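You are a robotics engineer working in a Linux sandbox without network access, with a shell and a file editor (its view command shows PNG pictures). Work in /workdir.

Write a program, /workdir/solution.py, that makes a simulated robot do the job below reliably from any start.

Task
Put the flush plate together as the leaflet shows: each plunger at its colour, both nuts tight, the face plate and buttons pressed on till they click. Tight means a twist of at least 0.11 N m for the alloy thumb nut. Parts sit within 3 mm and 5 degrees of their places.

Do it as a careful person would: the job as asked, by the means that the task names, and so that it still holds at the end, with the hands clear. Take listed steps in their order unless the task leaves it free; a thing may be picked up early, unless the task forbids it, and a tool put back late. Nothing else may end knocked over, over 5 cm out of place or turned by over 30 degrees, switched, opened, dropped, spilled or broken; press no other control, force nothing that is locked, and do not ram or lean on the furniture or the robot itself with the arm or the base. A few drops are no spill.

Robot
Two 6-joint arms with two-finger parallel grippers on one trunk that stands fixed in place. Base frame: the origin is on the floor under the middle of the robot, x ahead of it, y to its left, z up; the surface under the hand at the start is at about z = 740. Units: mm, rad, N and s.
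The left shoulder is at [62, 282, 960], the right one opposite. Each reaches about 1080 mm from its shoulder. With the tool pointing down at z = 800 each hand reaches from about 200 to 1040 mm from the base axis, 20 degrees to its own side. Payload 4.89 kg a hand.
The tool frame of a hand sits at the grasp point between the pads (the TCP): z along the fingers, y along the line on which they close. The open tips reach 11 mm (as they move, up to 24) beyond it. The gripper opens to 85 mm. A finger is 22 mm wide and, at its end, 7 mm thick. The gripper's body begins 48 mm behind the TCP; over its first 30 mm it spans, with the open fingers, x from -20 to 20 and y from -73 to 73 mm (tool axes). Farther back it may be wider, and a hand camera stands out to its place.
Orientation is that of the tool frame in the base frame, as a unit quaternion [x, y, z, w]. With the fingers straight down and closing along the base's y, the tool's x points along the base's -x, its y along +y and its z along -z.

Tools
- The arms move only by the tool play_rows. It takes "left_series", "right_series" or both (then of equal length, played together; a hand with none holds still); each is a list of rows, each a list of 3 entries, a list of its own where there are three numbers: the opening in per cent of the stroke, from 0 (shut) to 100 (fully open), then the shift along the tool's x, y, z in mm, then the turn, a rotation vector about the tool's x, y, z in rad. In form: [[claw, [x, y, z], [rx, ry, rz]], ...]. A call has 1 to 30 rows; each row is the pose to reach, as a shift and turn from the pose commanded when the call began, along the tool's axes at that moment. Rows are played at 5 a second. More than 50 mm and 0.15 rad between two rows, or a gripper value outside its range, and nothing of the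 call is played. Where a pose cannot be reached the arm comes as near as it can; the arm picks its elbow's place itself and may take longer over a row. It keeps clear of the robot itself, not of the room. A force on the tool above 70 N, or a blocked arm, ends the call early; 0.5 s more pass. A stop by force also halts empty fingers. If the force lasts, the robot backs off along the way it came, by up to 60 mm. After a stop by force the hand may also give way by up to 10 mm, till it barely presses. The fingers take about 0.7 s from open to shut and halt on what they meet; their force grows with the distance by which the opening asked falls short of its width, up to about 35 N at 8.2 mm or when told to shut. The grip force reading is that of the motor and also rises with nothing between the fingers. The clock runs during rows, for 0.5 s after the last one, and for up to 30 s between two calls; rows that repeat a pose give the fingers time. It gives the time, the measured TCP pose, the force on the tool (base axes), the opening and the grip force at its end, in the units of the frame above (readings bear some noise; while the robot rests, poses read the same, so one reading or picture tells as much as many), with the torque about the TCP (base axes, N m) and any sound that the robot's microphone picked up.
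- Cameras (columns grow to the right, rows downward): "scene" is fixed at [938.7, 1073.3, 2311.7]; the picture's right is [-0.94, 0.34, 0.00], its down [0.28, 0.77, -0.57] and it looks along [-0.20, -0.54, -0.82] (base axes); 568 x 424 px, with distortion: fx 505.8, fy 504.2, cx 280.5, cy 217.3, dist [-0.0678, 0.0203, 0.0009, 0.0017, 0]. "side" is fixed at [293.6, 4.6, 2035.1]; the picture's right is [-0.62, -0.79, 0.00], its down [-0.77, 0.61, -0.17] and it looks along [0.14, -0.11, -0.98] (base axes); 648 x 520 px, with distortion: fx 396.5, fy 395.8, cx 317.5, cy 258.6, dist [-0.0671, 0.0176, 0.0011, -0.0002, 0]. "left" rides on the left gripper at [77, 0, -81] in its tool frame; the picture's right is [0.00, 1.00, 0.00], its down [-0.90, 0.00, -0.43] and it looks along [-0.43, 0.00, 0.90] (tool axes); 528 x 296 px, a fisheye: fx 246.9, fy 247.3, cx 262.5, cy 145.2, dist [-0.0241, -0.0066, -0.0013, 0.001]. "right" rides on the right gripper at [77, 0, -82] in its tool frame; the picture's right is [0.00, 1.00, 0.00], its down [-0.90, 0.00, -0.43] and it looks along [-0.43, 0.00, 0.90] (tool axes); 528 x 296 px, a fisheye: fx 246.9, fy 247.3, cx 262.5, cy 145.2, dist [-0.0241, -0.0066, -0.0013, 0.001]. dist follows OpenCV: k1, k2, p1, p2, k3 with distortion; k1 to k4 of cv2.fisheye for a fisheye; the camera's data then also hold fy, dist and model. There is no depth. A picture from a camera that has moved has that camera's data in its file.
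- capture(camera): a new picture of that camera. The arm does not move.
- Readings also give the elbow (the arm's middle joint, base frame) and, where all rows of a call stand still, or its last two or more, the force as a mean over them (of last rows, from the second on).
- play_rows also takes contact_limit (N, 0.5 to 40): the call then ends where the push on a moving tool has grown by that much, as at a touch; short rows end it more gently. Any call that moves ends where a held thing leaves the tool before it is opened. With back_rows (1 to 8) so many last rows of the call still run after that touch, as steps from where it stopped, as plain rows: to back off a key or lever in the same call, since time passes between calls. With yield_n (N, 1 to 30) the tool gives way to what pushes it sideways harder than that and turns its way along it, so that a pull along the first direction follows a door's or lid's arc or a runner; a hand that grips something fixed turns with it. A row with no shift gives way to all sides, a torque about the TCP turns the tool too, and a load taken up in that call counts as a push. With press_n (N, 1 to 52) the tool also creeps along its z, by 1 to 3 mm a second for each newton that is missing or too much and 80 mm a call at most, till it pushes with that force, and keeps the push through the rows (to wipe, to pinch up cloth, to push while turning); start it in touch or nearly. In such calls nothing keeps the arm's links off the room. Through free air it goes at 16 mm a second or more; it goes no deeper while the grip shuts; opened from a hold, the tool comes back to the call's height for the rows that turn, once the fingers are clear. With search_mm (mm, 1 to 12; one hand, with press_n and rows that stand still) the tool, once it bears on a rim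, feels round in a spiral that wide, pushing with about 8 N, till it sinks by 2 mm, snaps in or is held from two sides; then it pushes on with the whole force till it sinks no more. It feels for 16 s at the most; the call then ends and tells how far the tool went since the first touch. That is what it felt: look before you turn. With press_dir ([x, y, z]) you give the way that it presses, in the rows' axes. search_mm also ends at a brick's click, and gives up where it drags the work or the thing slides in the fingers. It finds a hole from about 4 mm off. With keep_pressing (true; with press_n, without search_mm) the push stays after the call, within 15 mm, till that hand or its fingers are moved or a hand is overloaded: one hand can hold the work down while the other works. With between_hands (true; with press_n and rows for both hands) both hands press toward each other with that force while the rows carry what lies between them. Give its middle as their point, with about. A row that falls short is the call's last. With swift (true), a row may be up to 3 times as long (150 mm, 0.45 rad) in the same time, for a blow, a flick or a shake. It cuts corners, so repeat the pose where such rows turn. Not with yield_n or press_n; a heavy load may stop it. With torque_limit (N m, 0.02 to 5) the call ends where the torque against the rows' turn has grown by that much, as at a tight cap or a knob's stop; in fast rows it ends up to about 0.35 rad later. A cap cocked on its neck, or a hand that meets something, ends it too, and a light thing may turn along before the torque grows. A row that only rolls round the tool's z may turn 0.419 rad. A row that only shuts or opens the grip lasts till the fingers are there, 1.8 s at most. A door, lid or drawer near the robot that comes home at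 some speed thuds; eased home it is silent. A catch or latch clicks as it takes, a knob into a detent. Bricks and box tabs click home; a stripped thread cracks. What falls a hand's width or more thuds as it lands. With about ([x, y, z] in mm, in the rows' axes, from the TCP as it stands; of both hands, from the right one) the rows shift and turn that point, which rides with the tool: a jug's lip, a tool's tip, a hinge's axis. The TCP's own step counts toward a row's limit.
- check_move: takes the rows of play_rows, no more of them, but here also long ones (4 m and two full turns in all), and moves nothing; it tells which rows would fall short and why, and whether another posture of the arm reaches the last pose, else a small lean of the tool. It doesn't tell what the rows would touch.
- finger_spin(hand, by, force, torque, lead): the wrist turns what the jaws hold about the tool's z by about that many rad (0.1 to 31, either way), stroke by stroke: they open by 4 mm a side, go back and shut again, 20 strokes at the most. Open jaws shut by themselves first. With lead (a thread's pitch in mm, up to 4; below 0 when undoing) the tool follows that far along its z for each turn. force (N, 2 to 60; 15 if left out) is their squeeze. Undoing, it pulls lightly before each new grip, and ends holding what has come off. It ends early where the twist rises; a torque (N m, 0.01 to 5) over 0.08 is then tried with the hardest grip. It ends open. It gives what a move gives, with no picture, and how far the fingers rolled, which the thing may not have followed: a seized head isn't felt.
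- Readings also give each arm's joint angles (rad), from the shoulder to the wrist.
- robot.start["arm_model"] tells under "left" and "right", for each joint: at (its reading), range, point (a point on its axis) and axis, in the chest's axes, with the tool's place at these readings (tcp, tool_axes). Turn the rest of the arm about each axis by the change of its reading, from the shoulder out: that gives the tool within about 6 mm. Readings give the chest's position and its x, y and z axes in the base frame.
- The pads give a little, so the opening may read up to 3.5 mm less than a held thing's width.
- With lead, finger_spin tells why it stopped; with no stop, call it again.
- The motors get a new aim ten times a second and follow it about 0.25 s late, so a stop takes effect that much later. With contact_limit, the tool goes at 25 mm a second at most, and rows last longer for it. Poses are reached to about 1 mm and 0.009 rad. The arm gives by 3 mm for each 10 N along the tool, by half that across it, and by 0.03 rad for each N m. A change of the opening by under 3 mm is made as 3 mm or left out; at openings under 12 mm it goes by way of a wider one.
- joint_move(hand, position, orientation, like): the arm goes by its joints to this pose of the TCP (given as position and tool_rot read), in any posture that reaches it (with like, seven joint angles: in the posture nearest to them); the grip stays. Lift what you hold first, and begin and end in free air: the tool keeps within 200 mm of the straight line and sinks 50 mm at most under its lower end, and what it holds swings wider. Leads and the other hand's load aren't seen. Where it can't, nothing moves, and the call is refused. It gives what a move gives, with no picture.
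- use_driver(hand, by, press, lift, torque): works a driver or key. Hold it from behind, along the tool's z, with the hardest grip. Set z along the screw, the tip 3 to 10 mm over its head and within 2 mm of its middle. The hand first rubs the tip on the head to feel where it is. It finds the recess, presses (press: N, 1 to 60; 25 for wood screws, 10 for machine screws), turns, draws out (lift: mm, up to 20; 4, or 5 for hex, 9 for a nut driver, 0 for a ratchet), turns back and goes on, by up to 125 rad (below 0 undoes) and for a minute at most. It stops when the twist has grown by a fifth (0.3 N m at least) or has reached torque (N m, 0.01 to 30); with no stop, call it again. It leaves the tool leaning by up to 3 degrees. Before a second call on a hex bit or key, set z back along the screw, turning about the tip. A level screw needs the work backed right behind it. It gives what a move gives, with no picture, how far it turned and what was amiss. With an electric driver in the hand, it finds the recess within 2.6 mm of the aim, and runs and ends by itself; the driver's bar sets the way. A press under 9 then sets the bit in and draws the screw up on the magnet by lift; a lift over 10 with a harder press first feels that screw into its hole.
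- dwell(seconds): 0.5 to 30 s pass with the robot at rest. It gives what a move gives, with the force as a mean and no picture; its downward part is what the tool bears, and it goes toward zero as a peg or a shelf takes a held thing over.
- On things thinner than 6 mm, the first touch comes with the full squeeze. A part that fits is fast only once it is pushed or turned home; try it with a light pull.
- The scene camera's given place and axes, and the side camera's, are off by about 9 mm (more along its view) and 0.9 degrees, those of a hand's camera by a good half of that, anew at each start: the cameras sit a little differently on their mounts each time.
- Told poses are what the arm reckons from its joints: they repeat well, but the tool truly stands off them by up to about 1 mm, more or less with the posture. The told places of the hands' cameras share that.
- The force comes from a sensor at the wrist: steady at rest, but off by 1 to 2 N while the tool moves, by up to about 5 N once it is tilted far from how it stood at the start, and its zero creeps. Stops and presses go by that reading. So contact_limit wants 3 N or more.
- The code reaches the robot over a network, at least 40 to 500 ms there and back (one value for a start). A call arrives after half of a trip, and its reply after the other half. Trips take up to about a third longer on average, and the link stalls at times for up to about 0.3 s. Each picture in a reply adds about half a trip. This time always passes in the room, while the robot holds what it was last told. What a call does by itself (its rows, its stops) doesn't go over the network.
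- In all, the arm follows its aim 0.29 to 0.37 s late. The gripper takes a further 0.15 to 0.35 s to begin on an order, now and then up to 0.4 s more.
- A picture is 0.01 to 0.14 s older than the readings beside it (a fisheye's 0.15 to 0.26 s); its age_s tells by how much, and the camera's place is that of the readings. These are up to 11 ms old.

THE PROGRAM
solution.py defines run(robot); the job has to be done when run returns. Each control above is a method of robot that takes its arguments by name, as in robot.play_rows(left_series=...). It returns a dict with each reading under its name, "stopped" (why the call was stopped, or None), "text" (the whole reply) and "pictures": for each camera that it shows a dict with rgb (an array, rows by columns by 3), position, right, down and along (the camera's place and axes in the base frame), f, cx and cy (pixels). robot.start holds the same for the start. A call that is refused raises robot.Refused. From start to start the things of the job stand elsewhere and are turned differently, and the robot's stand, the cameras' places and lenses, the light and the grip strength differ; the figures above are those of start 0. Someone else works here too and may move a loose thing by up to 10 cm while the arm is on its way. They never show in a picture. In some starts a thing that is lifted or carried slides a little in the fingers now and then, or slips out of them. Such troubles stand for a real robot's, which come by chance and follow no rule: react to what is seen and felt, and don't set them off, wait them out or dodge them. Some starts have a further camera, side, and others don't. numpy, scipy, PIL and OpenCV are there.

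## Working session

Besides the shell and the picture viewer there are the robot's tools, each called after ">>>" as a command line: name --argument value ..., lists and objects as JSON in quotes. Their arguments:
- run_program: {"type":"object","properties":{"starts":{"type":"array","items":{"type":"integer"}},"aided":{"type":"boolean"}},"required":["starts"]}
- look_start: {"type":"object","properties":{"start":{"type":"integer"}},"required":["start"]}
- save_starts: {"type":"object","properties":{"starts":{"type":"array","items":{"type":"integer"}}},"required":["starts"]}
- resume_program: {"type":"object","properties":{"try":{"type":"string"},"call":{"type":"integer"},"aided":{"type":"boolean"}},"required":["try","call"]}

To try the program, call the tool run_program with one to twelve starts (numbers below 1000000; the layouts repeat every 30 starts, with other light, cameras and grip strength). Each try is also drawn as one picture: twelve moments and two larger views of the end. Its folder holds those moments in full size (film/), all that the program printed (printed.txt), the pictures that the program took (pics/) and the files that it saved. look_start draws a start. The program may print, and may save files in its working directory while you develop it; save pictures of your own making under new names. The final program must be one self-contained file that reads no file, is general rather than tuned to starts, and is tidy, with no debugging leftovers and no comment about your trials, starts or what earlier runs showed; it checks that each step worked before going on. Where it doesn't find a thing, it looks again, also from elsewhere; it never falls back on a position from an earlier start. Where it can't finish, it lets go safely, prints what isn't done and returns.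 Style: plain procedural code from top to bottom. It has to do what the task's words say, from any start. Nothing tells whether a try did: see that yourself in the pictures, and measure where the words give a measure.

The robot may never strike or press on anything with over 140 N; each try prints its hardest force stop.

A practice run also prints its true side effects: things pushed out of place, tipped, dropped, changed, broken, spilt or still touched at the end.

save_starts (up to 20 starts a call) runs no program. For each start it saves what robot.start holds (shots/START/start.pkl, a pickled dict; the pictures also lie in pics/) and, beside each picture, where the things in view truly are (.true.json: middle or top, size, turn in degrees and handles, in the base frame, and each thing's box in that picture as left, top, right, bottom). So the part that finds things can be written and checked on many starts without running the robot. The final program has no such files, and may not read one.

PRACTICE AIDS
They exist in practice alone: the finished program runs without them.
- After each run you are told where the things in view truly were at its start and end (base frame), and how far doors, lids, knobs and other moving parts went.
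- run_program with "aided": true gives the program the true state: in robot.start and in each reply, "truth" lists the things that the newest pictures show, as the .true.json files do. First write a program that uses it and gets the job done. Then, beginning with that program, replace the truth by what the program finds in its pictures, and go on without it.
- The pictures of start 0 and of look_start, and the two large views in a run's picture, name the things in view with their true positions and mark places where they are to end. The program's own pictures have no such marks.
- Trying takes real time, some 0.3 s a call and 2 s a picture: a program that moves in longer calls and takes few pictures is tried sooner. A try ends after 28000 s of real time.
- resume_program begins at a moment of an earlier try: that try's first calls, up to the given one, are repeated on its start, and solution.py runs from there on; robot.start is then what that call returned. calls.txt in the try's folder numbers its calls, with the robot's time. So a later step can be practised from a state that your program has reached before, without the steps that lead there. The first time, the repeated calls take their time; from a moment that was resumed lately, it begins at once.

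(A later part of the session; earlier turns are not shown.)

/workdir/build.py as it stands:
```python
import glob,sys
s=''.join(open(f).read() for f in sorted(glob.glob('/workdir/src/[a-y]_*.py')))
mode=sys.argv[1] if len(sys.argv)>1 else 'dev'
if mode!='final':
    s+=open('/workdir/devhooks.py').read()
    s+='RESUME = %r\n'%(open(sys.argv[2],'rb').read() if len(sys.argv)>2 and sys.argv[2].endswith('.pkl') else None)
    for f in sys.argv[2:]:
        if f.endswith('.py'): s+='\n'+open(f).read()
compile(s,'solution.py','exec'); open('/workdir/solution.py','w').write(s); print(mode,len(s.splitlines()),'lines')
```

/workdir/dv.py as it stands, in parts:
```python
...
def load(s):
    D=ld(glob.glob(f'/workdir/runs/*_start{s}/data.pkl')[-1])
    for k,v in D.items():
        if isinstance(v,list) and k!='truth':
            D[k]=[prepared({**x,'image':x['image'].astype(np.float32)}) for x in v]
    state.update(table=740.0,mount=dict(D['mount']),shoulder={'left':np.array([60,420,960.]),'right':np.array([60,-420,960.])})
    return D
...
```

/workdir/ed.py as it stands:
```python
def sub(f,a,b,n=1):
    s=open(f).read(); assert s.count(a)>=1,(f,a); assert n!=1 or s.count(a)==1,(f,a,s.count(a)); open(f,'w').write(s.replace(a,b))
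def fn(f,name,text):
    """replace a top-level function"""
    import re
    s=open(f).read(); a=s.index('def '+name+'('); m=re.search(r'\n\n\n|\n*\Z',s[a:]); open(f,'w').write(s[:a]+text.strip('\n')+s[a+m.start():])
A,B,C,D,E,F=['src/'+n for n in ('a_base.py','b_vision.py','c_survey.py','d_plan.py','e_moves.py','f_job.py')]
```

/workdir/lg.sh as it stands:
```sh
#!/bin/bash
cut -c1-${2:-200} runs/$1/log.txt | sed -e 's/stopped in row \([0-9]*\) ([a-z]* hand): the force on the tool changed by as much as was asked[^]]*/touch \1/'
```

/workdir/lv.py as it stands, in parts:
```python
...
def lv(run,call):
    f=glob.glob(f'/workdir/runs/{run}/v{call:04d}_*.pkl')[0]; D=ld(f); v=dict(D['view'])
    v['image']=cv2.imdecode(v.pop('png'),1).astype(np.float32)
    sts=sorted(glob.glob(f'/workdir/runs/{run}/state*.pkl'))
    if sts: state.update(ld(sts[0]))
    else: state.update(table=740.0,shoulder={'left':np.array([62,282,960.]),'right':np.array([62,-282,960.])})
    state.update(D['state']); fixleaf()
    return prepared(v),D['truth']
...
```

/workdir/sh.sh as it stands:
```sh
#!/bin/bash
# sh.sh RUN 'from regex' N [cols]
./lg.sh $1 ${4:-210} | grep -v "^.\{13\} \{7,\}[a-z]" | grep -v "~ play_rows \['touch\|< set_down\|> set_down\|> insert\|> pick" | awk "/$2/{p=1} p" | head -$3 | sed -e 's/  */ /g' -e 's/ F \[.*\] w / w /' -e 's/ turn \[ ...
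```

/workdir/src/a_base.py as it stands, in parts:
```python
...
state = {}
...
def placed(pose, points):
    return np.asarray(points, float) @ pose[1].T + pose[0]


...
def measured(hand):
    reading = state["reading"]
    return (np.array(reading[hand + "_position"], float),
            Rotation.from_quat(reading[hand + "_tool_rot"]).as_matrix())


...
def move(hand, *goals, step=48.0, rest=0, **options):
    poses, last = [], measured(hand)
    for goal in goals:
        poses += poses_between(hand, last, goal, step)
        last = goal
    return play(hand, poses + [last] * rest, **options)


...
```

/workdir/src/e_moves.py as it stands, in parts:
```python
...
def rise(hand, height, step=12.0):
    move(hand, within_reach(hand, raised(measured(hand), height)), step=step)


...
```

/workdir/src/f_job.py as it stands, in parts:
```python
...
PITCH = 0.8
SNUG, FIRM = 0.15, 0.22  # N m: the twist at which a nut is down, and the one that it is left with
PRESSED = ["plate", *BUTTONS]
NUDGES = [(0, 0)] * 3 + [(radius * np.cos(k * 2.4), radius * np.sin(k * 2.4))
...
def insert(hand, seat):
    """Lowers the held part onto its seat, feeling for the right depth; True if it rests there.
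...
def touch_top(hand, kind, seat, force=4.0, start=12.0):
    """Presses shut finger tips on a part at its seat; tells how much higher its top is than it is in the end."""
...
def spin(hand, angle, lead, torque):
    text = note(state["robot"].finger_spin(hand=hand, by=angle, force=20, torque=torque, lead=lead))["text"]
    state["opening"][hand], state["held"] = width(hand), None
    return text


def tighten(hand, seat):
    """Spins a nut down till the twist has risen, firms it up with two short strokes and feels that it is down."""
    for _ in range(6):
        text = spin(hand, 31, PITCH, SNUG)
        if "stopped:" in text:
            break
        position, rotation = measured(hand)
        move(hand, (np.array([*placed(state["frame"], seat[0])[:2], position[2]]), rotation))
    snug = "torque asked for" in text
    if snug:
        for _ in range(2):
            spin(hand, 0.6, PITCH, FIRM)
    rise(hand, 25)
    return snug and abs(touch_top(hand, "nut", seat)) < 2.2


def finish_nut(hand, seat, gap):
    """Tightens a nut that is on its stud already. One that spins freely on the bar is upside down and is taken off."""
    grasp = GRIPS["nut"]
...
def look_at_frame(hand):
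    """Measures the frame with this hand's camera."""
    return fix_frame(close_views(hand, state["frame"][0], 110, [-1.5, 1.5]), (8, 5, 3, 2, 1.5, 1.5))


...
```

```bash
cd /workdir && cat > /tmp/e6.py <<'EOF'
import sys,re; sys.path.insert(0,'/workdir')
from ed import *
fn(F,'tighten','''
def tighten(hand, seat):
    """Spins a nut down, firms it up, and checks that it bears the twist that is asked for and sits on the bar."""
    for _ in range(6):
        text = spin(hand, 31, PITCH, SNUG)
        if "stopped:" in text:
            break
        position, rotation = measured(hand)
        move(hand, (np.array([*placed(state["frame"], seat[0])[:2], position[2]]), rotation))
    if "torque asked for" in text:
        spin(hand, 0.6, PITCH, FIRM)
        text = spin(hand, 0.6, PITCH, TIGHT)
    rise(hand, 25)
    if "torque asked for" not in text or abs(touch_top(hand, "nut", seat)) > 2.2:
        return False
    state["stale"] |= not look_at_frame(hand)
    return True
''')
sub(F,'''SNUG, FIRM = 0.15, 0.22  # N m: the twist at which a nut is down, and the one that it is left with
''','''SNUG, FIRM, TIGHT = 0.15, 0.2, 0.12  # N m: the twists to spin a nut down, to firm it up and to check it
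''')
EOF
python3 /tmp/e6.py; ./sh.sh 021_start268 'install ..green' 100 200 | grep -v "lower\|fix_frame\|seen_in\|make_room" | cut -c1-200 | head -50; echo =====;  ./sh.sh 021_start267 'install ..bar' 100 200 | grep -v "fix_frame\|seen_in\|make_room" | cut -c1-200 | head -48
```

```text
 220.4 c119 > install ('green plunger', array([45., 0., 33.]))
 229.2 c125 < inspect green plunger [724.9 233. 771.9] tilt 0.0 yaw -0.0 {'green plunger': 0.65} [est-true [-0.1 -0. -0.1] tilt 2 yaw 4] 
 229.2 c125 < best_plan 1 price 0.02 lean -0 end -0 width 14.0 take 40 direct True 
 240.0 c130 < pick True w 14.1 support 0.56 shift [0.08, 0.06, 0.01] turn [-0.0, -0.0, -0.0] 
 245.5 c134 INJECTED DROP green plunger offset [0. 0. 4.] [([657.0, -33.0, 758.0], 110, array([72., 3., 18.]))]
 245.5 c134 < lose green plunger 
 247.3 c135 < insert False 
 247.3 c135 > came_to_its_seat 
 257.9 c139 < came_to_its_seat False 
 257.9 c139 > survey None
 283.7 c156 < take_stock leaflet [944. -8.] cpu 14
 313.1 c164 < inspect green plunger [657. -33.2 757.2] tilt 108.6 yaw -81.5 {'green plunger': 0.63} [est-true [-0. -0.2 -0.8] tilt 110 yaw 137] cpu 7
 313.1 c164 < best_plan None 
 313.1 c164 < push_plan (np.float64(4.8), array([2.2, 8.7, 0. ]), '[649.4 -63.5 783.2] tilt 180.0 yaw 166.0', array([ 3. , 12.1, 0. ])) 
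 347.6 c179 < inspect green plunger [658.5 -29.7 756.9] tilt 108.4 yaw -82.2 {'green plunger': 0.57} [est-true [ 0.5 0.3 -1.1] tilt 110 yaw 136] cpu 8
 347.6 c179 < best_plan None 
 347.6 c179 < push_plan (np.float64(8.7), array([-11.4, -43.5, 0. ]), '[665. -4.8 794.6] tilt 180.0 yaw 75.3', array([-12.2, -46.4, 0. ])) 
 383.5 c195 < inspect green plunger [639. -60.2 759.1] tilt 66.2 yaw -25.6 {'green plunger': 0.18} [est-true [-15. -23.2 1.1] tilt 109 yaw 136] 
 383.5 c195 > search_near None
 392.0 c201 < search_near green plunger [654.9 -36.7 757.4] tilt 108.3 yaw -78.9 {'green plunger': 0.58} [est-true [ 0.9 0.3 -0.6] tilt 109 yaw 136] cpu 25
 424.0 c207 < inspect green plunger [654.8 -36.7 757.3] tilt 107.1 yaw -80.5 {'green plunger': 0.64} [est-true [ 0.8 0.3 -0.7] tilt 109 yaw 136] cpu 8
 424.0 c207 < best_plan None 
 424.0 c207 < push_plan (np.float64(4.8), array([2. , 8.8, 0. ]), '[649.1 -61.5 788.4] tilt 180.0 yaw -103.0', array([ 2.7, 11.7, 0. ])) 
 461.2 c223 < inspect green plunger [654.4 -31.7 758.4] tilt 95.8 yaw -48.9 {'green plunger': 0.57} [est-true [ 0.4 0.3 -0.6] tilt 98 yaw 137] cpu 9
 461.2 c223 < best_plan None 
 461.2 c223 < push_plan (np.float64(4.4), array([-2.9, 8.5, 0. ]), '[663.2 -58. 788.8] tilt 180.0 yaw -71.4', array([-3.8, 11.4, 0. ])) 
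 495.9 c238 < inspect green plunger [655.6 -26.9 758.3] tilt 92.0 yaw -38.3 {'green plunger': 0.56} [est-true [ 0.6 1.1 -0.7] tilt 93 yaw 143] cpu 8
 495.9 c238 < best_plan None 
 495.9 c238 < push_plan (np.float64(5.8), array([2.5, 8.7, 0. ]), '[645.4 -62.9 783.3] tilt 180.0 yaw -15.8', array([ 4.2, 14.9, 0. ])) 
 532.2 c254 < inspect green plunger [657.5 -26. 757.4] tilt 109.1 yaw -62.6 {'green plunger': 0.6} [est-true [ 0.5 -0. -0.6] tilt 110 yaw 138] cpu 8
 532.2 c254 < best_plan None 
 532.2 c254 < push_plan (np.float64(8.8), array([ 1.7, -19.9, 0. ]), '[655.2 1.5 793.8] tilt 131.3 yaw 94.9', array([ 1.9, -22.7, 0. ])) 
 567.4 c269 < inspect green plunger [657. -32.6 758.5] tilt 112.2 yaw -79.1 {'green plunger': 0.56} [est-true [-0. 0.4 0.5] tilt 110 yaw 143] cpu 9
 567.4 c269 < best_plan None 
 567.4 c269 < push_plan (np.float64(4.2), array([ -2.6, -12.7, 0. ]), '[663.9 1.2 772.2] tilt 180.0 yaw 78.4', array([ -3.2, -15.7, 0. ])) 
 601.7 c284 < inspect green plunger [656.8 -40.8 757.8] tilt 108.9 yaw -62.8 {'green plunger': 0.61} [est-true [ 0.8 0.2 -0.2] tilt 110 yaw 165] cpu 9
 601.7 c284 < best_plan None 
 601.7 c284 < push_plan (np.float64(4.6), array([-2.7, -8.6, 0. ]), '[667.9 -6. 786.1] tilt 180.0 yaw 72.2', array([ -3.7, -11.4, 0. ])) 
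 635.6 c299 < inspect green plunger [656. -50. 758.4] tilt 109.5 yaw -49.8 {'green plunger': 0.59} [est-true [0. 1. 0.4] tilt 111 yaw 175] cpu 9
 635.6 c299 < best_plan 1 price 2.63 lean 15 end -27 width 14.0 take 21.0 direct None 
 652.2 c303 < pick False w 21.1 support 0.53 shift [-0.19, -0.21, -0.01] turn [0.0, 0.0, -0.0] 
 666.2 c314 < inspect green plunger [655.8 -50.3 758. ] tilt 109.3 yaw -43.2 {'green plunger': 0.61} [est-true [-0.2 0.7 -0. ] tilt 111 yaw 175] cpu 9
 666.2 c314 < best_plan 1 price 2.81 lean -5 end 37 width 14.0 take 21.0 direct None 
 686.0 c319 < way_out [-1. 1. 0.] 
 688.5 c321 < pick True w 14.1 support 0.52 shift [-0.11, -0.42, 0.09] turn [0.0, 0.0, -0.0] 
 708.5 c332 < inspect green plunger [550.3 -66.1 754.2] tilt 63.3 yaw -16.7 {'green plunger': 0.63} [est-true [ 0.3 -0.1 -0.8] tilt 65 yaw -65] 
 708.5 c332 < best_plan 1 price 1.37 lean 20 end -43 width 14.0 take 40 direct None 
 720.2 c337 < pick True w 13.7 support 0.60 shift [-0.1, 0.4, -0.2] turn [0.0, -0.0, -0.0] 
 739.6 c348 < inspect green plunger [565.9 -6.4 762.1] tilt 0.0 yaw -0.0 {'green plunger': 0.64} [est-true [-0.1 -0.4 -0.9] tilt 0 yaw 114] 
 739.6 c348 < best_plan 1 price 0.01 lean -0 end -0 width 14.0 take 40 direct True 
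=====
 517.4 c274 > install ('bar', array([ 0., 0., 39.]))
 525.0 c280 < inspect bar [823.7 291.3 753.1] tilt 0.0 yaw 78.6 {'bar': 0.82} [est-true [-0.3 -0.7 0.1] tilt 0 yaw 78] 
 525.0 c280 < best_plan 1 price 0.41 lean 0 end -0 width 32.0 take 50 direct True 
 531.8 c284 < lower gap -0.0 off [-0.3, -0.04] w 50.4 
 534.8 c286 < pick True w 32.0 support 0.89 shift [0.03, -0.02, 0.16] turn [-0.0, 0.0, -0.0] 
 541.6 c290 INJECTED DROP bar offset [0. 0. 4.] [([686.0, -44.0, 760.0], 90, array([ -4., -28., 20.]))]
 541.6 c290 < lose bar 
 543.3 c291 < insert False 
 543.3 c291 > came_to_its_seat 
 552.7 c294 < lower gap -7.0 off [-0.33, 0.34] w 0.0 
 553.9 c295 < came_to_its_seat False 
 553.9 c295 > survey None
 580.1 c312 < take_stock leaflet [ 896. -100.] cpu 11
 602.9 c319 < inspect bar [685.4 -43.8 760.4] tilt 89.7 yaw -140.1 {'bar': 0.64} [est-true [-0.6 0.2 0.4] tilt 90 yaw 39] 
 602.9 c319 < best_plan None 
 602.9 c319 < push_plan (np.float64(2.2), array([-8.3, 10. , 0. ]), '[697. -57.7 770.2] tilt 180.0 yaw -50.1', array([-10.3, 12.3, 0. ])) cpu 7
 616.9 c321 < lower gap -2.4 off [0.17, 0.16] w 0.0 
 632.5 c334 < inspect bar [677. -33.6 760.3] tilt 89.8 yaw -140.0 {'bar': 0.63} [est-true [-0. -0.6 0.3] tilt 90 yaw 40] 
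 632.5 c334 < best_plan None 
 632.5 c334 < push_plan (np.float64(1.4), array([-6.9, -5.8, 0. ]), '[767.4 42.3 783.3] tilt 180.0 yaw 40.0', array([-9.2, -7.7, 0. ])) cpu 6
 647.1 c337 < lower gap -3.5 off [-0.51, -0.07] w 0.0 
 662.7 c350 < inspect bar [669.7 -39.6 760.4] tilt 89.8 yaw -139.9 {'bar': 0.64} [est-true [-0.3 -0.6 0.4] tilt 90 yaw 40] 
 662.7 c350 < best_plan None 
 662.7 c350 < push_plan (np.float64(1.3), array([6.9, 5.8, 0. ]), '[ 579.4 -115.5 783.3] tilt 180.0 yaw -139.9', array([9.2, 7.7, 0. ])) cpu 7
 676.5 c352 < lower gap -3.5 off [0.42, 0.34] w 0.0 
 691.6 c365 < inspect bar [677.1 -33.6 760.4] tilt 89.7 yaw -139.7 {'bar': 0.64} [est-true [ 0.1 -0.6 0.4] tilt 90 yaw 40] 
 691.6 c365 < best_plan None 
 691.6 c365 < push_plan (np.float64(1.3), array([-6.9, -5.8, 0. ]), '[767.1 42.6 783.3] tilt 180.0 yaw -139.7', array([-9.2, -7.8, 0. ])) 
 703.3 c367 < lower gap -3.5 off [-0.31, 0.26] w 0.0 
 718.3 c380 < inspect bar [669.6 -39.8 760.1] tilt 89.6 yaw -139.6 {'bar': 0.64} [est-true [-0.4 0.2 0.1] tilt 90 yaw 40] 
 718.3 c380 < best_plan None 
 718.3 c380 < push_plan (np.float64(1.4), array([6.9, 5.8, 0. ]), '[ 579.7 -116.3 783.3] tilt 180.0 yaw 40.4', array([9.1, 7.8, 0. ])) cpu 6
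 733.1 c383 < lower gap -3.5 off [0.19, 0.02] w 0.0 
 748.4 c396 < inspect bar [676.3 -34.1 760.5] tilt 89.8 yaw -139.4 {'bar': 0.64} [est-true [-0.7 -0.1 0.5] tilt 90 yaw 40] 
 748.4 c396 < best_plan None 
 748.4 c396 < push_plan (np.float64(1.7), array([-5.9, 6.8, 0. ]), '[688.1 -47.8 770.3] tilt 180.0 yaw -49.4', array([-7.8, 9.1, 0. ])) cpu 6
 763.9 c399 < lower gap -2.7 off [0.23, 0.28] w 0.0 
 779.5 c412 < inspect bar [671.2 -28.8 761.4] tilt 97.4 yaw -139.1 {'bar': 0.58} [est-true [ 0.2 -1.8 1.4] tilt 90 yaw 41] 
 779.5 c412 < best_plan None 
 779.5 c412 < push_plan (np.float64(1.4), array([ 5.9, -6.8, 0. ]), '[658.1 -13.7 780.8] tilt 180.0 yaw 130.9', array([ 7.9, -9.1, 0. ])) 
 790.4 c414 < lower gap -0.8 off [-0.01, -0.79] w 0.0 
 805.8 c427 < inspect bar [684.2 -42.8 748.3] tilt 1.5 yaw -139.1 {'bar': 0.79} [est-true [ 0.2 -0.8 0.3] tilt 0 yaw 41] 
 805.8 c427 < best_plan 1 price 1.95 lean 0 end 0 width 32.0 take 39.0 direct True 
 812.0 c430 < lower gap 0.6 off [-0.18, -0.01] w 38.7 
 813.4 c431 < way_out [-3. 3. 0.] 
 816.0 c433 < pick True w 32.0 support 0.91 shift [0.05, -0.28, 0.18] turn [-0.0, -0.0, -0.06] 
 822.1 c436 < lower gap 0.1 off [-0.19, 0.17] w 32.0 
 822.1 c436 < insert True 
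```

```bash
cd /workdir && awk 'length>120{print FILENAME": "FNR": "length": "$0}' src/*.py; rm -rf /tmp/src_025 && cp -r src /tmp/src_025 && python3 build.py final && python3 -c "import solution"
```

```text
final 1692 lines
```

>>> run_program --starts '[300,301,302,303,304,305,306,307,308,309,310,311]'

```text
start 300: the program ran to its end; ended at 965 s after 346 calls; force stops 0; side effects: none; picture: runs/025_start300/film.png
truly, at the start (base frame, mm): mounting frame middle [755.0, 99.0, 767.0], turned -149.0 degrees; retaining bar middle [813.0, 470.0, 753.0], turned 63.0 degrees; return spring middle [595.0, 511.0, 753.0], turned 88.0 degrees; blue plunger middle [706.0, 551.0, 763.0], turned -157.0 degrees; return spring middle [520.0, 264.0, 753.0], turned 65.0 degrees; green plunger middle [731.0, 318.0, 772.0], turned 61.0 degrees; face plate middle [837.0, -284.0, 754.0], turned 91.0 degrees; alloy thumb nut middle [654.0, 422.0, 754.0], turned -156.0 degrees; large flush button middle [615.0, -168.0, 759.0], turned 156.0 degrees; alloy thumb nut middle [660.0, 272.0, 754.0], turned 63.0 degrees; small flush button middle [654.0, -359.0, 757.0], turned 76.0 degrees; flush plate parts board middle [768.0, 403.0, 755.0], turned -90.0 degrees; flush plate fittings board middle [760.0, -220.0, 744.0], turned -92.0 degrees
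truly, at the end (base frame, mm): mounting frame middle [748.0, 91.0, 767.0], turned -150.0 degrees; retaining bar middle [749.0, 91.0, 779.0], turned 30.0 degrees; return spring middle [788.0, 114.0, 757.0], turned -105.0 degrees; blue plunger middle [788.0, 114.0, 773.0], turned -155.0 degrees; return spring middle [710.0, 69.0, 757.0], turned 94.0 degrees; green plunger middle [709.0, 69.0, 773.0], turned 89.0 degrees; face plate middle [748.0, 91.0, 793.0], turned -150.0 degrees; alloy thumb nut middle [828.0, 137.0, 788.0], turned -169.0 degrees; large flush button middle [788.0, 114.0, 798.0], turned 126.0 degrees; alloy thumb nut middle [669.0, 45.0, 788.0], turned 79.0 degrees; small flush button middle [709.0, 69.0, 798.0], turned -125.0 degrees; flush plate parts board middle [768.0, 403.0, 755.0], turned -90.0 degrees

start 301: the program ran to its end; ended at 1201 s after 456 calls; force stops 0; side effects: none; picture: runs/025_start301/film.png
truly, at the start (base frame, mm): mounting frame middle [846.0, -50.0, 767.0], turned 79.0 degrees; retaining bar middle [893.0, 377.0, 753.0], turned -178.0 degrees; return spring middle [640.0, 340.0, 753.0], turned 91.0 degrees; blue plunger middle [808.0, 280.0, 772.0], turned -18.0 degrees; return spring middle [640.0, 173.0, 753.0], turned -100.0 degrees; green plunger middle [798.0, 178.0, 772.0], turned -90.0 degrees; face plate middle [864.0, -374.0, 755.0], turned -91.0 degrees; alloy thumb nut middle [690.0, 400.0, 745.0], turned 100.0 degrees; large flush button middle [673.0, -253.0, 759.0], turned -13.0 degrees; alloy thumb nut middle [738.0, 176.0, 754.0], turned -54.0 degrees; small flush button middle [720.0, -390.0, 759.0], turned 92.0 degrees; flush plate parts board middle [818.0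, 253.0, 755.0], turned -90.0 degrees; flush plate fittings board middle [814.0, -374.0, 744.0], turned -91.0 degrees
truly, at the end (base frame, mm): mounting frame middle [812.0, -20.0, 767.0], turned 78.0 degrees; retaining bar middle [813.0, -21.0, 779.0], turned 78.0 degrees; return spring middle [803.0, -64.0, 757.0], turned -2.0 degrees; blue plunger middle [804.0, -65.0, 773.0], turned -120.0 degrees; return spring middle [821.0, 24.0, 757.0], turned -132.0 degrees; green plunger middle [822.0, 23.0, 773.0], turned -177.0 degrees; face plate middle [812.0, -20.0, 793.0], turned 78.0 degrees; large flush button middle [804.0, -65.0, 798.0], turned 87.0 degrees; alloy thumb nut middle [794.0, -110.0, 788.0], turned -147.0 degrees; small flush button middle [822.0, 23.0, 798.0], turned -175.0 degrees

start 302: the program ran to its end; ended at 926 s after 324 calls; force stops 0; side effects: none; picture: runs/025_start302/film.png
truly, at the start (base frame, mm): mounting frame middle [710.0, 0.0, 767.0], turned -172.0 degrees; retaining bar middle [855.0, 420.0, 753.0], turned 58.0 degrees; return spring middle [643.0, 441.0, 762.0], turned 162.0 degrees; blue plunger middle [718.0, 427.0, 772.0], turned -23.0 degrees; return spring middle [541.0, 242.0, 753.0], turned -63.0 degrees; green plunger middle [752.0, 267.0, 772.0], turned -89.0 degrees; face plate middle [808.0, -304.0, 755.0], turned -83.0 degrees; alloy thumb nut middle [608.0, 389.0, 745.0], turned -27.0 degrees; large flush button middle [653.0, -268.0, 759.0], turned -83.0 degrees; alloy thumb nut middle [682.0, 217.0, 754.0], turned 149.0 degrees; small flush button middle [615.0, -364.0, 759.0], turned 76.0 degrees; flush plate fittings board middle [759.0, -310.0, 744.0], turned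 -83.0 degrees; flush plate parts board middle [771.0, 342.0, 755.0], turned -89.0 degrees
truly, at the end (base frame, mm): mounting frame middle [711.0, 1.0, 767.0], turned -172.0 degrees; retaining bar middle [711.0, 0.0, 779.0], turned 8.0 degrees; return spring middle [755.0, 6.0, 757.0], turned 154.0 degrees; blue plunger middle [756.0, 7.0, 773.0], turned -75.0 degrees; return spring middle [666.0, -5.0, 757.0], turned -55.0 degrees; green plunger middle [666.0, -5.0, 773.0], turned -82.0 degrees; face plate middle [711.0, 1.0, 793.0], turned -172.0 degrees; alloy thumb nut middle [619.0, -11.0, 788.0], turned -43.0 degrees; large flush button middle [756.0, 7.0, 798.0], turned -75.0 degrees; alloy thumb nut middle [802.0, 13.0, 788.0], turned 131.0 degrees; small flush button middle [666.0, -5.0, 798.0], turned -119.0 degrees; flush plate parts board middle [771.0, 342.0, 755.0], turned -89.0 degrees; flush plate fittings board middle [759.0, -310.0, 744.0], turned -83.0 degrees

start 303: the program ran to its end; ended at 1594 s after 613 calls; force stops 1, the hardest at 70 N; side effects: none; picture: runs/025_start303/film.png
truly, at the start (base frame, mm): mounting frame middle [656.0, -39.0, 767.0], turned 15.0 degrees; retaining bar middle [806.0, 285.0, 753.0], turned 6.0 degrees; return spring middle [535.0, 244.0, 753.0], turned 21.0 degrees; blue plunger middle [729.0, 451.0, 763.0], turned -48.0 degrees; return spring middle [609.0, 308.0, 762.0], turned -113.0 degrees; green plunger middle [657.0, 238.0, 772.0], turned -98.0 degrees; face plate middle [728.0, -364.0, 755.0], turned -97.0 degrees; alloy thumb nut middle [596.0, 449.0, 749.0], turned 178.0 degrees; large flush button middle [558.0, -224.0, 759.0], turned 74.0 degrees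; alloy thumb nut middle [570.0, 161.0, 750.0], turned -32.0 degrees; small flush button middle [510.0, -453.0, 758.0], turned 133.0 degrees; flush plate fittings board middle [678.0, -358.0, 744.0], turned -97.0 degrees; flush plate parts board middle [718.0, 303.0, 755.0], turned -90.0 degrees
truly, at the end (base frame, mm): mounting frame middle [522.0, -84.0, 767.0], turned 15.0 degrees; retaining bar middle [522.0, -84.0, 779.0], turned 15.0 degrees; return spring middle [565.0, -72.0, 757.0], turned 37.0 degrees; blue plunger middle [479.0, -96.0, 773.0], turned -48.0 degrees; return spring middle [479.0, -96.0, 757.0], turned -96.0 degrees; green plunger middle [565.0, -72.0, 773.0], turned -82.0 degrees; face plate middle [522.0, -84.0, 793.0], turned 15.0 degrees; alloy thumb nut middle [610.0, -60.0, 788.0], turned 47.0 degrees; large flush button middle [479.0, -96.0, 798.0], turned 71.0 degrees; alloy thumb nut middle [433.0, -108.0, 788.0], turned 167.0 degrees; small flush button middle [510.0, -453.0, 758.0], turned 133.0 degrees; flush plate fittings board middle [678.0, -358.0, 744.0], turned -97.0 degrees; flush plate parts board middle [718.0, 303.0, 755.0], turned -90.0 degrees
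Not done: large button, small button

start 304: the program ran to its end; ended at 722 s after 311 calls; force stops 0; side effects: none; picture: runs/025_start304/film.png
truly, at the start (base frame, mm): mounting frame middle [712.0, -1.0, 767.0], turned 76.0 degrees; retaining bar middle [797.0, 372.0, 753.0], turned 110.0 degrees; return spring middle [491.0, 408.0, 753.0], turned 96.0 degrees; blue plunger middle [618.0, 340.0, 772.0], turned -13.0 degrees; return spring middle [435.0, 153.0, 753.0], turned -125.0 degrees; green plunger middle [660.0, 266.0, 772.0], turned 178.0 degrees; face plate middle [758.0, -343.0, 755.0], turned -177.0 degrees; alloy thumb nut middle [562.0, 361.0, 754.0], turned 116.0 degrees; large flush button middle [529.0, -291.0, 759.0], turned 161.0 degrees; alloy thumb nut middle [579.0, 158.0, 750.0], turned 20.0 degrees; small flush button middle [522.0, -448.0, 759.0], turned 53.0 degrees; flush plate fittings board middle [667.0, -318.0, 744.0], turned -91.0 degrees; flush plate parts board middle [668.0, 303.0, 755.0], turned -90.0 degrees; flush plate leaflet middle [936.0, -12.0, 873.0], turned -90.0 degrees
truly, at the end (base frame, mm): mounting frame middle [712.0, -1.0, 767.0], turned 76.0 degrees; retaining bar middle [797.0, 372.0, 753.0], turned 110.0 degrees; return spring middle [723.0, 43.0, 757.0], turned -12.0 degrees; blue plunger middle [566.0, 362.0, 783.0], turned 35.0 degrees; return spring middle [702.0, -45.0, 757.0], turned 147.0 degrees; green plunger middle [660.0, 266.0, 772.0], turned 178.0 degrees; face plate middle [758.0, -343.0, 755.0], turned -177.0 degrees; alloy thumb nut middle [561.0, 362.0, 754.0], turned 116.0 degrees; large flush button middle [529.0, -291.0, 759.0], turned 161.0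 degrees; alloy thumb nut middle [579.0, 158.0, 750.0], turned 19.0 degrees; small flush button middle [522.0, -448.0, 759.0], turned 53.0 degrees; flush plate fittings board middle [667.0, -318.0, 744.0], turned -91.0 degrees; flush plate parts board middle [668.0, 303.0, 755.0], turned -90.0 degrees
Not done: blue plunger, green plunger, bar, nut, nut, plate, large button, small button

start 305: the program ran to its end; ended at 1062 s after 391 calls; force stops 0; side effects: none; picture: runs/025_start305/film.png
truly, at the start (base frame, mm): mounting frame middle [687.0, 50.0, 767.0], turned -2.0 degrees; retaining bar middle [818.0, 389.0, 753.0], turned 1.0 degrees; return spring middle [633.0, 374.0, 762.0], turned 16.0 degrees; blue plunger middle [704.0, 527.0, 772.0], turned 171.0 degrees; return spring middle [419.0, 298.0, 753.0], turned -131.0 degrees; green plunger middle [721.0, 331.0, 772.0], turned -141.0 degrees; face plate middle [747.0, -258.0, 755.0], turned -84.0 degrees; alloy thumb nut middle [627.0, 548.0, 750.0], turned -157.0 degrees; large flush button middle [569.0, -172.0, 759.0], turned -46.0 degrees; alloy thumb nut middle [516.0, 273.0, 745.0], turned -179.0 degrees; small flush button middle [571.0, -300.0, 759.0], turned -126.0 degrees; flush plate parts board middle [718.0, 403.0, 755.0], turned -90.0 degrees; flush plate fittings board middle [697.0, -263.0, 744.0], turned -84.0 degrees; flush plate leaflet middle [993.0, 90.0, 873.0], turned -90.0 degrees
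truly, at the end (base frame, mm): mounting frame middle [684.0, 51.0, 767.0], turned -2.0 degrees; retaining bar middle [685.0, 50.0, 779.0], turned -2.0 degrees; return spring middle [639.0, 53.0, 757.0], turned -1.0 degrees; blue plunger middle [640.0, 53.0, 773.0], turned -108.0 degrees; return spring middle [729.0, 49.0, 757.0], turned -135.0 degrees; green plunger middle [730.0, 49.0, 773.0], turned -146.0 degrees; face plate middle [684.0, 51.0, 793.0], turned -2.0 degrees; alloy thumb nut middle [776.0, 47.0, 788.0], turned 45.0 degrees; large flush button middle [640.0, 53.0, 798.0], turned -61.0 degrees; alloy thumb nut middle [592.0, 55.0, 788.0], turned 161.0 degrees; small flush button middle [730.0, 49.0, 798.0], turned -174.0 degrees; flush plate parts board middle [718.0, 403.0, 755.0], turned -90.0 degrees; flush plate fittings board middle [697.0, -263.0, 744.0], turned -84.0 degrees

start 306: the program ran to its end; ended at 882 s after 297 calls; force stops 0; side effects: none; picture: runs/025_start306/film.png
truly, at the start (base frame, mm): mounting frame middle [702.0, -53.0, 767.0], turned 173.0 degrees; retaining bar middle [646.0, 369.0, 753.0], turned -85.0 degrees; return spring middle [570.0, 244.0, 762.0], turned 63.0 degrees; blue plunger middle [721.0, 422.0, 772.0], turned 25.0 degrees; return spring middle [509.0, 304.0, 753.0], turned -53.0 degrees; green plunger middle [698.0, 228.0, 772.0], turned -90.0 degrees; face plate middle [740.0, -364.0, 755.0], turned -83.0 degrees; alloy thumb nut middle [537.0, 392.0, 745.0], turned -113.0 degrees; large flush button middle [554.0, -235.0, 756.0], turned -138.0 degrees; alloy thumb nut middle [584.0, 188.0, 754.0], turned 31.0 degrees; small flush button middle [568.0, -453.0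, 759.0], turned 90.0 degrees; flush plate fittings board middle [691.0, -370.0, 744.0], turned -83.0 degrees; flush plate parts board middle [718.0, 303.0, 755.0], turned -90.0 degrees
truly, at the end (base frame, mm): mounting frame middle [703.0, -52.0, 767.0], turned 172.0 degrees; retaining bar middle [704.0, -53.0, 779.0], turned 172.0 degrees; return spring middle [748.0, -59.0, 757.0], turned 56.0 degrees; blue plunger middle [748.0, -59.0, 773.0], turned 3.0 degrees; return spring middle [659.0, -46.0, 757.0], turned -60.0 degrees; green plunger middle [659.0, -47.0, 773.0], turned -98.0 degrees; face plate middle [703.0, -52.0, 793.0], turned 172.0 degrees; alloy thumb nut middle [612.0, -40.0, 788.0], turned -157.0 degrees; large flush button middle [748.0, -59.0, 798.0], turned 156.0 degrees; alloy thumb nut middle [794.0, -65.0, 788.0], turned 17.0 degrees; small flush button middle [659.0, -47.0, 798.0], turned 99.0 degrees; flush plate fittings board middle [691.0, -370.0, 744.0], turned -83.0 degrees; flush plate parts board middle [718.0, 303.0, 755.0], turned -90.0 degrees

start 307: the program ran to its end; ended at 902 s after 304 calls; force stops 0; side effects: none; picture: runs/025_start307/film.png
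truly, at the start (base frame, mm): mounting frame middle [700.0, 110.0, 767.0], turned 136.0 degrees; retaining bar middle [831.0, 409.0, 753.0], turned 2.0 degrees; return spring middle [595.0, 560.0, 762.0], turned 37.0 degrees; blue plunger middle [718.0, 602.0, 763.0], turned -96.0 degrees; return spring middle [572.0, 386.0, 762.0], turned 14.0 degrees; green plunger middle [680.0, 396.0, 772.0], turned 151.0 degrees; face plate middle [812.0, -238.0, 755.0], turned 171.0 degrees; alloy thumb nut middle [562.0, 495.0, 750.0], turned 62.0 degrees; large flush button middle [555.0, -123.0, 759.0], turned -126.0 degrees; alloy thumb nut middle [598.0, 331.0, 754.0], turned -32.0 degrees; small flush button middle [629.0, -310.0, 759.0], turned 122.0 degrees; flush plate fittings board middle [709.0, -212.0, 744.0], turned -84.0 degrees; flush plate parts board middle [718.0, 453.0, 755.0], turned -90.0 degrees
truly, at the end (base frame, mm): mounting frame middle [699.0, 110.0, 767.0], turned 135.0 degrees; retaining bar middle [699.0, 111.0, 779.0], turned -45.0 degrees; return spring middle [668.0, 143.0, 757.0], turned -37.0 degrees; blue plunger middle [730.0, 78.0, 773.0], turned -172.0 degrees; return spring middle [731.0, 78.0, 757.0], turned -46.0 degrees; green plunger middle [667.0, 142.0, 773.0], turned 93.0 degrees; face plate middle [699.0, 110.0, 793.0], turned 135.0 degrees; alloy thumb nut middle [634.0, 176.0, 788.0], turned -143.0 degrees; large flush button middle [730.0, 78.0, 798.0], turned 173.0 degrees; alloy thumb nut middle [763.0, 45.0, 788.0], turned -106.0 degrees; small flush button middle [667.0, 142.0, 798.0], turned 77.0 degrees; flush plate parts board middle [718.0, 453.0, 755.0], turned -90.0 degrees

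start 308: the program ran to its end; ended at 868 s after 289 calls; force stops 0; side effects: none; picture: runs/025_start308/film.png
truly, at the start (base frame, mm): mounting frame middle [608.0, 142.0, 767.0], turned -14.0 degrees; retaining bar middle [688.0, 505.0, 753.0], turned 71.0 degrees; return spring middle [438.0, 306.0, 753.0], turned 118.0 degrees; blue plunger middle [574.0, 563.0, 772.0], turned 89.0 degrees; return spring middle [406.0, 563.0, 753.0], turned -18.0 degrees; green plunger middle [606.0, 367.0, 772.0], turned -91.0 degrees; face plate middle [659.0, -229.0, 755.0], turned 98.0 degrees; alloy thumb nut middle [498.0, 602.0, 745.0], turned -180.0 degrees; large flush button middle [421.0, -118.0, 755.0], turned 138.0 degrees; alloy thumb nut middle [540.0, 318.0, 754.0], turned 162.0 degrees; small flush button middle [458.0, -286.0, 756.0], turned -17.0 degrees; flush plate fittings board middle [606.0, -199.0, 744.0], turned -81.0 degrees; flush plate parts board middle [628.0, 442.0, 755.0], turned -91.0 degrees
truly, at the end (base frame, mm): mounting frame middle [608.0, 143.0, 767.0], turned -14.0 degrees; retaining bar middle [608.0, 144.0, 779.0], turned -14.0 degrees; return spring middle [653.0, 132.0, 757.0], turned 104.0 degrees; blue plunger middle [565.0, 154.0, 773.0], turned 43.0 degrees; return spring middle [565.0, 154.0, 757.0], turned -87.0 degrees; green plunger middle [652.0, 132.0, 773.0], turned -120.0 degrees; face plate middle [608.0, 143.0, 793.0], turned -14.0 degrees; alloy thumb nut middle [697.0, 120.0, 788.0], turned 41.0 degrees; large flush button middle [565.0, 154.0, 798.0], turned -18.0 degrees; alloy thumb nut middle [519.0, 165.0, 788.0], turned 125.0 degrees; small flush button middle [652.0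, 132.0, 798.0], turned 105.0 degrees; flush plate parts board middle [628.0, 442.0, 755.0], turned -91.0 degrees; flush plate fittings board middle [606.0, -199.0, 744.0], turned -81.0 degrees

start 309: the program ran to its end; ended at 964 s after 307 calls; force stops 0; side effects: none; picture: runs/025_start309/film.png
truly, at the start (base frame, mm): mounting frame middle [675.0, 0.0, 767.0], turned -77.0 degrees; retaining bar middle [831.0, 287.0, 753.0], turned 81.0 degrees; return spring middle [501.0, 390.0, 753.0], turned -93.0 degrees; blue plunger middle [672.0, 506.0, 754.0], turned -155.0 degrees; return spring middle [553.0, 252.0, 753.0], turned -85.0 degrees; green plunger middle [664.0, 250.0, 772.0], turned -77.0 degrees; face plate middle [756.0, -344.0, 755.0], turned -83.0 degrees; alloy thumb nut middle [586.0, 352.0, 754.0], turned 47.0 degrees; large flush button middle [593.0, -276.0, 759.0], turned 141.0 degrees; alloy thumb nut middle [514.0, 199.0, 745.0], turned -75.0 degrees; small flush button middle [557.0, -446.0, 756.0], turned -99.0 degrees; flush plate parts board middle [718.0, 303.0, 755.0], turned -90.0 degrees; flush plate fittings board middle [707.0, -350.0, 744.0], turned -83.0 degrees
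truly, at the end (base frame, mm): mounting frame middle [675.0, 1.0, 767.0], turned -77.0 degrees; retaining bar middle [675.0, 0.0, 779.0], turned -77.0 degrees; return spring middle [666.0, 45.0, 757.0], turned 175.0 degrees; blue plunger middle [665.0, 45.0, 773.0], turned -85.0 degrees; return spring middle [685.0, -42.0, 757.0], turned -161.0 degrees; green plunger middle [685.0, -43.0, 773.0], turned -155.0 degrees; face plate middle [675.0, 1.0, 793.0], turned -77.0 degrees; alloy thumb nut middle [695.0, -89.0, 788.0], turned -58.0 degrees; large flush button middle [665.0, 45.0, 798.0], turned -116.0 degrees; alloy thumb nut middle [655.0, 90.0, 788.0], turned -159.0 degrees; small flush button middle [685.0, -43.0, 798.0], turned 133.0 degrees; flush plate fittings board middle [707.0, -350.0, 744.0], turned -83.0 degrees; flush plate parts board middle [718.0, 303.0, 755.0], turned -90.0 degrees

start 310: the program ran to its end; ended at 923 s after 309 calls; force stops 0; side effects: none; picture: runs/025_start310/film.png
truly, at the start (base frame, mm): mounting frame middle [756.0, 43.0, 767.0], turned 113.0 degrees; retaining bar middle [903.0, 430.0, 753.0], turned 155.0 degrees; return spring middle [678.0, 381.0, 762.0], turned 82.0 degrees; blue plunger middle [760.0, 481.0, 772.0], turned 115.0 degrees; return spring middle [633.0, 426.0, 753.0], turned 83.0 degrees; green plunger middle [744.0, 298.0, 772.0], turned 170.0 degrees; face plate middle [869.0, -300.0, 755.0], turned -91.0 degrees; alloy thumb nut middle [699.0, 483.0, 754.0], turned -37.0 degrees; large flush button middle [721.0, -209.0, 759.0], turned -95.0 degrees; alloy thumb nut middle [664.0, 243.0, 754.0], turned -35.0 degrees; small flush button middle [701.0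, -370.0, 759.0], turned 5.0 degrees; flush plate fittings board middle [819.0, -299.0, 744.0], turned -91.0 degrees; flush plate parts board middle [809.0, 348.0, 755.0], turned -92.0 degrees
truly, at the end (base frame, mm): mounting frame middle [756.0, 44.0, 767.0], turned 112.0 degrees; retaining bar middle [756.0, 44.0, 779.0], turned 112.0 degrees; return spring middle [773.0, 2.0, 757.0], turned 9.0 degrees; blue plunger middle [774.0, 2.0, 773.0], turned 33.0 degrees; return spring middle [739.0, 85.0, 757.0], turned 91.0 degrees; green plunger middle [740.0, 85.0, 773.0], turned 102.0 degrees; face plate middle [756.0, 44.0, 793.0], turned 112.0 degrees; alloy thumb nut middle [721.0, 129.0, 788.0], turned -145.0 degrees; large flush button middle [774.0, 2.0, 798.0], turned 137.0 degrees; alloy thumb nut middle [791.0, -42.0, 788.0], turned -130.0 degrees; small flush button middle [740.0, 85.0, 798.0], turned 132.0 degrees

start 311: the program ran to its end; ended at 826 s after 275 calls; force stops 0; side effects: none; picture: runs/025_start311/film.png
truly, at the start (base frame, mm): mounting frame middle [867.0, 95.0, 767.0], turned -80.0 degrees; retaining bar middle [930.0, 417.0, 753.0], turned -126.0 degrees; return spring middle [723.0, 506.0, 762.0], turned -28.0 degrees; blue plunger middle [794.0, 505.0, 772.0], turned 30.0 degrees; return spring middle [631.0, 439.0, 753.0], turned -120.0 degrees; green plunger middle [811.0, 348.0, 772.0], turned -63.0 degrees; face plate middle [929.0, -283.0, 753.0], turned -107.0 degrees; alloy thumb nut middle [671.0, 547.0, 745.0], turned 172.0 degrees; large flush button middle [729.0, -138.0, 759.0], turned 15.0 degrees; alloy thumb nut middle [715.0, 272.0, 754.0], turned 28.0 degrees; small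 flush button middle [668.0, -345.0, 759.0], turned 173.0 degrees; flush plate parts board middle [825.0, 397.0, 755.0], turned -90.0 degrees; flush plate fittings board middle [811.0, -216.0, 744.0], turned -91.0 degrees
truly, at the end (base frame, mm): mounting frame middle [803.0, 56.0, 767.0], turned -81.0 degrees; retaining bar middle [804.0, 55.0, 779.0], turned 99.0 degrees; return spring middle [796.0, 100.0, 757.0], turned -124.0 degrees; blue plunger middle [796.0, 100.0, 773.0], turned -67.0 degrees; return spring middle [810.0, 12.0, 757.0], turned 144.0 degrees; green plunger middle [810.0, 11.0, 773.0], turned -144.0 degrees; face plate middle [803.0, 56.0, 793.0], turned -81.0 degrees; alloy thumb nut middle [817.0, -35.0, 788.0], turned -38.0 degrees; large flush button middle [796.0, 100.0, 798.0], turned 54.0 degrees; alloy thumb nut middle [789.0, 147.0, 788.0], turned -79.0 degrees; small flush button middle [810.0, 11.0, 798.0], turned -134.0 degrees
```

View /workdir/runs/025_start303/film.png

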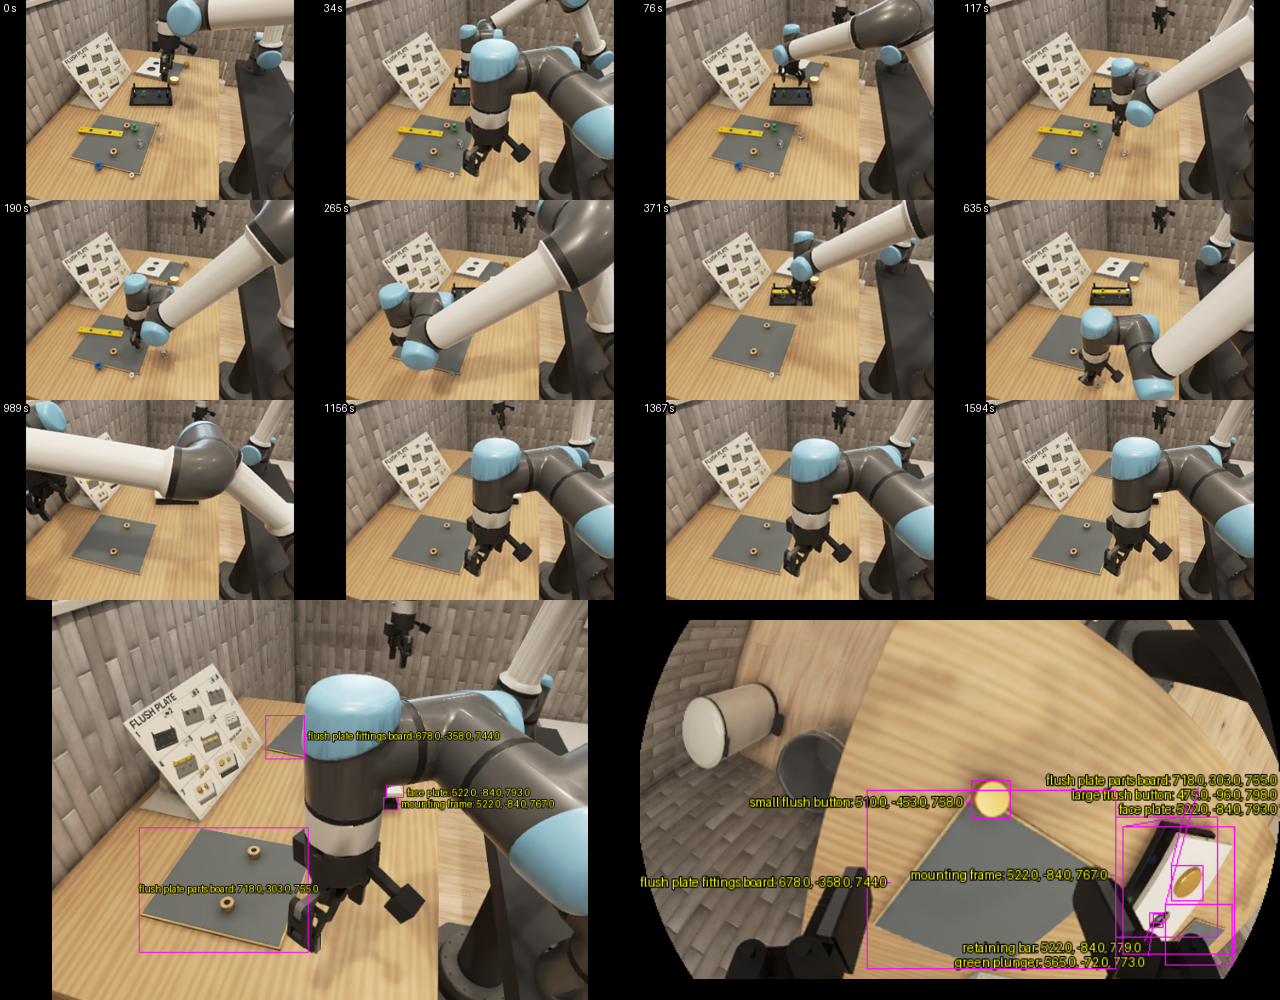

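```bash
cd /workdir; ls runs/025_start303 runs/025_start303/pics | head -20; ls runs/025_start303/pics | wc -l; sed -n 270,345p runs/025_start303/calls.txt | cut -c1-120 | tr '\n' ';'; cat runs/025_start303/pics/$(ls runs/025_start303/pics | grep json | sed -n 20p)
```

```text
runs/025_start303:
calls.txt
film
film.png
pics
printed.txt
solution.py

runs/025_start303/pics:
000_left.json
000_left.png
000_right.json
000_right.png
000_scene.json
000_scene.png
000_side.json
000_side.png
003_left.json
003_left.png
006_left.json
486
270 890.1 s play_rows;271 892.5 s play_rows;272 894.1 s play_rows;273 899.1 s play_rows;274 899.4 s capture;275 902.5 s play_rows;276 904.1 s play_rows;277 905.6 s play_rows;278 907.4 s play_rows;279 909.2 s play_rows;280 913.1 s play_rows;281 914.5 s play_rows;282 916.9 s play_rows;283 917.2 s capture;284 919.8 s play_rows;285 920.1 s capture;286 922.8 s play_rows;287 923.1 s capture;288 928.0 s play_rows;289 930.4 s play_rows;290 930.7 s capture;291 933.7 s play_rows;292 936.1 s play_rows;293 937.8 s play_rows;294 940.4 s play_rows;295 942.1 s play_rows;296 943.7 s play_rows;297 945.3 s play_rows;298 947.7 s play_rows;299 948.0 s capture;300 950.6 s play_rows;301 951.0 s capture;302 953.6 s play_rows;303 954.0 s capture;304 958.5 s play_rows;305 958.9 s capture;306 961.3 s play_rows;307 963.7 s play_rows;308 965.3 s play_rows;309 968.1 s play_rows;310 968.4 s capture;311 971.4 s play_rows;312 973.0 s play_rows;313 973.4 s capture;314 976.2 s play_rows;315 977.6 s play_rows;316 979.2 s play_rows;317 980.8 s play_rows;318 984.0 s play_rows;319 986.3 s play_rows;320 986.7 s capture;321 989.3 s play_rows;322 989.6 s capture;323 992.2 s play_rows;324 992.6 s capture;325 995.2 s play_rows;326 995.5 s capture;327 998.7 s play_rows;328 1001.1 s play_rows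;329 1001.4 s capture;330 1004.0 s play_rows;331 1004.4 s capture;332 1006.9 s play_rows;333 1007.3 s capture;334 1009.9 s play_rows;335 1010.2 s capture;336 1022.2 s play_rows;337 1022.5 s capture;338 1025.1 s play_rows;339 1025.5 s capture;340 1028.1 s play_rows;341 1028.4 s capture;342 1033.2 s play_rows;343 1035.6 s play_rows;344 1035.9 s capture;345 1038.5 s play_rows;{"position": [651.4, -1.2, 1005.4], "right": [0.9959, 0.0904, -0.0001], "down": [0.0894, -0.9853, 0.1457], "along": [0.013, -0.1451, -0.9893], "f": 246.9, "cx": 262.5, "cy": 145.2, "fy": 247.3, "dist": [-0.0241, -0.0066, -0.0013, 0.001], "model": "fisheye", "age_s": 0.207}
```

```bash
cd /workdir && cat > sheet.py <<'EOF'
import sys,glob,json,cv2,numpy as np
run,a,b=sys.argv[1],int(sys.argv[2]),int(sys.argv[3]); step=int(sys.argv[4]) if len(sys.argv)>4 else 1
fs=[f for f in sorted(glob.glob(f'runs/{run}/pics/*.png')) if a<=int(f.split('/')[-1].split('_')[0])<=b][::step]
ims=[]
for f in fs:
    j=json.load(open(f[:-3]+'json')); im=cv2.imread(f); im=cv2.resize(im,(400,224))
    cv2.putText(im,f.split('/')[-1][:-4]+' '+str(np.round(j['position']).astype(int)),(3,14),0,0.45,(0,0,255),1); ims.append(im)
while len(ims)%4: ims.append(ims[0]*0)
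cv2.imwrite('v/sheet.png',np.vstack([np.hstack(ims[i:i+4]) for i in range(0,len(ims),4)])); print(len(fs))
EOF
python3 sheet.py 025_start303 262 322
```

```text
14
```

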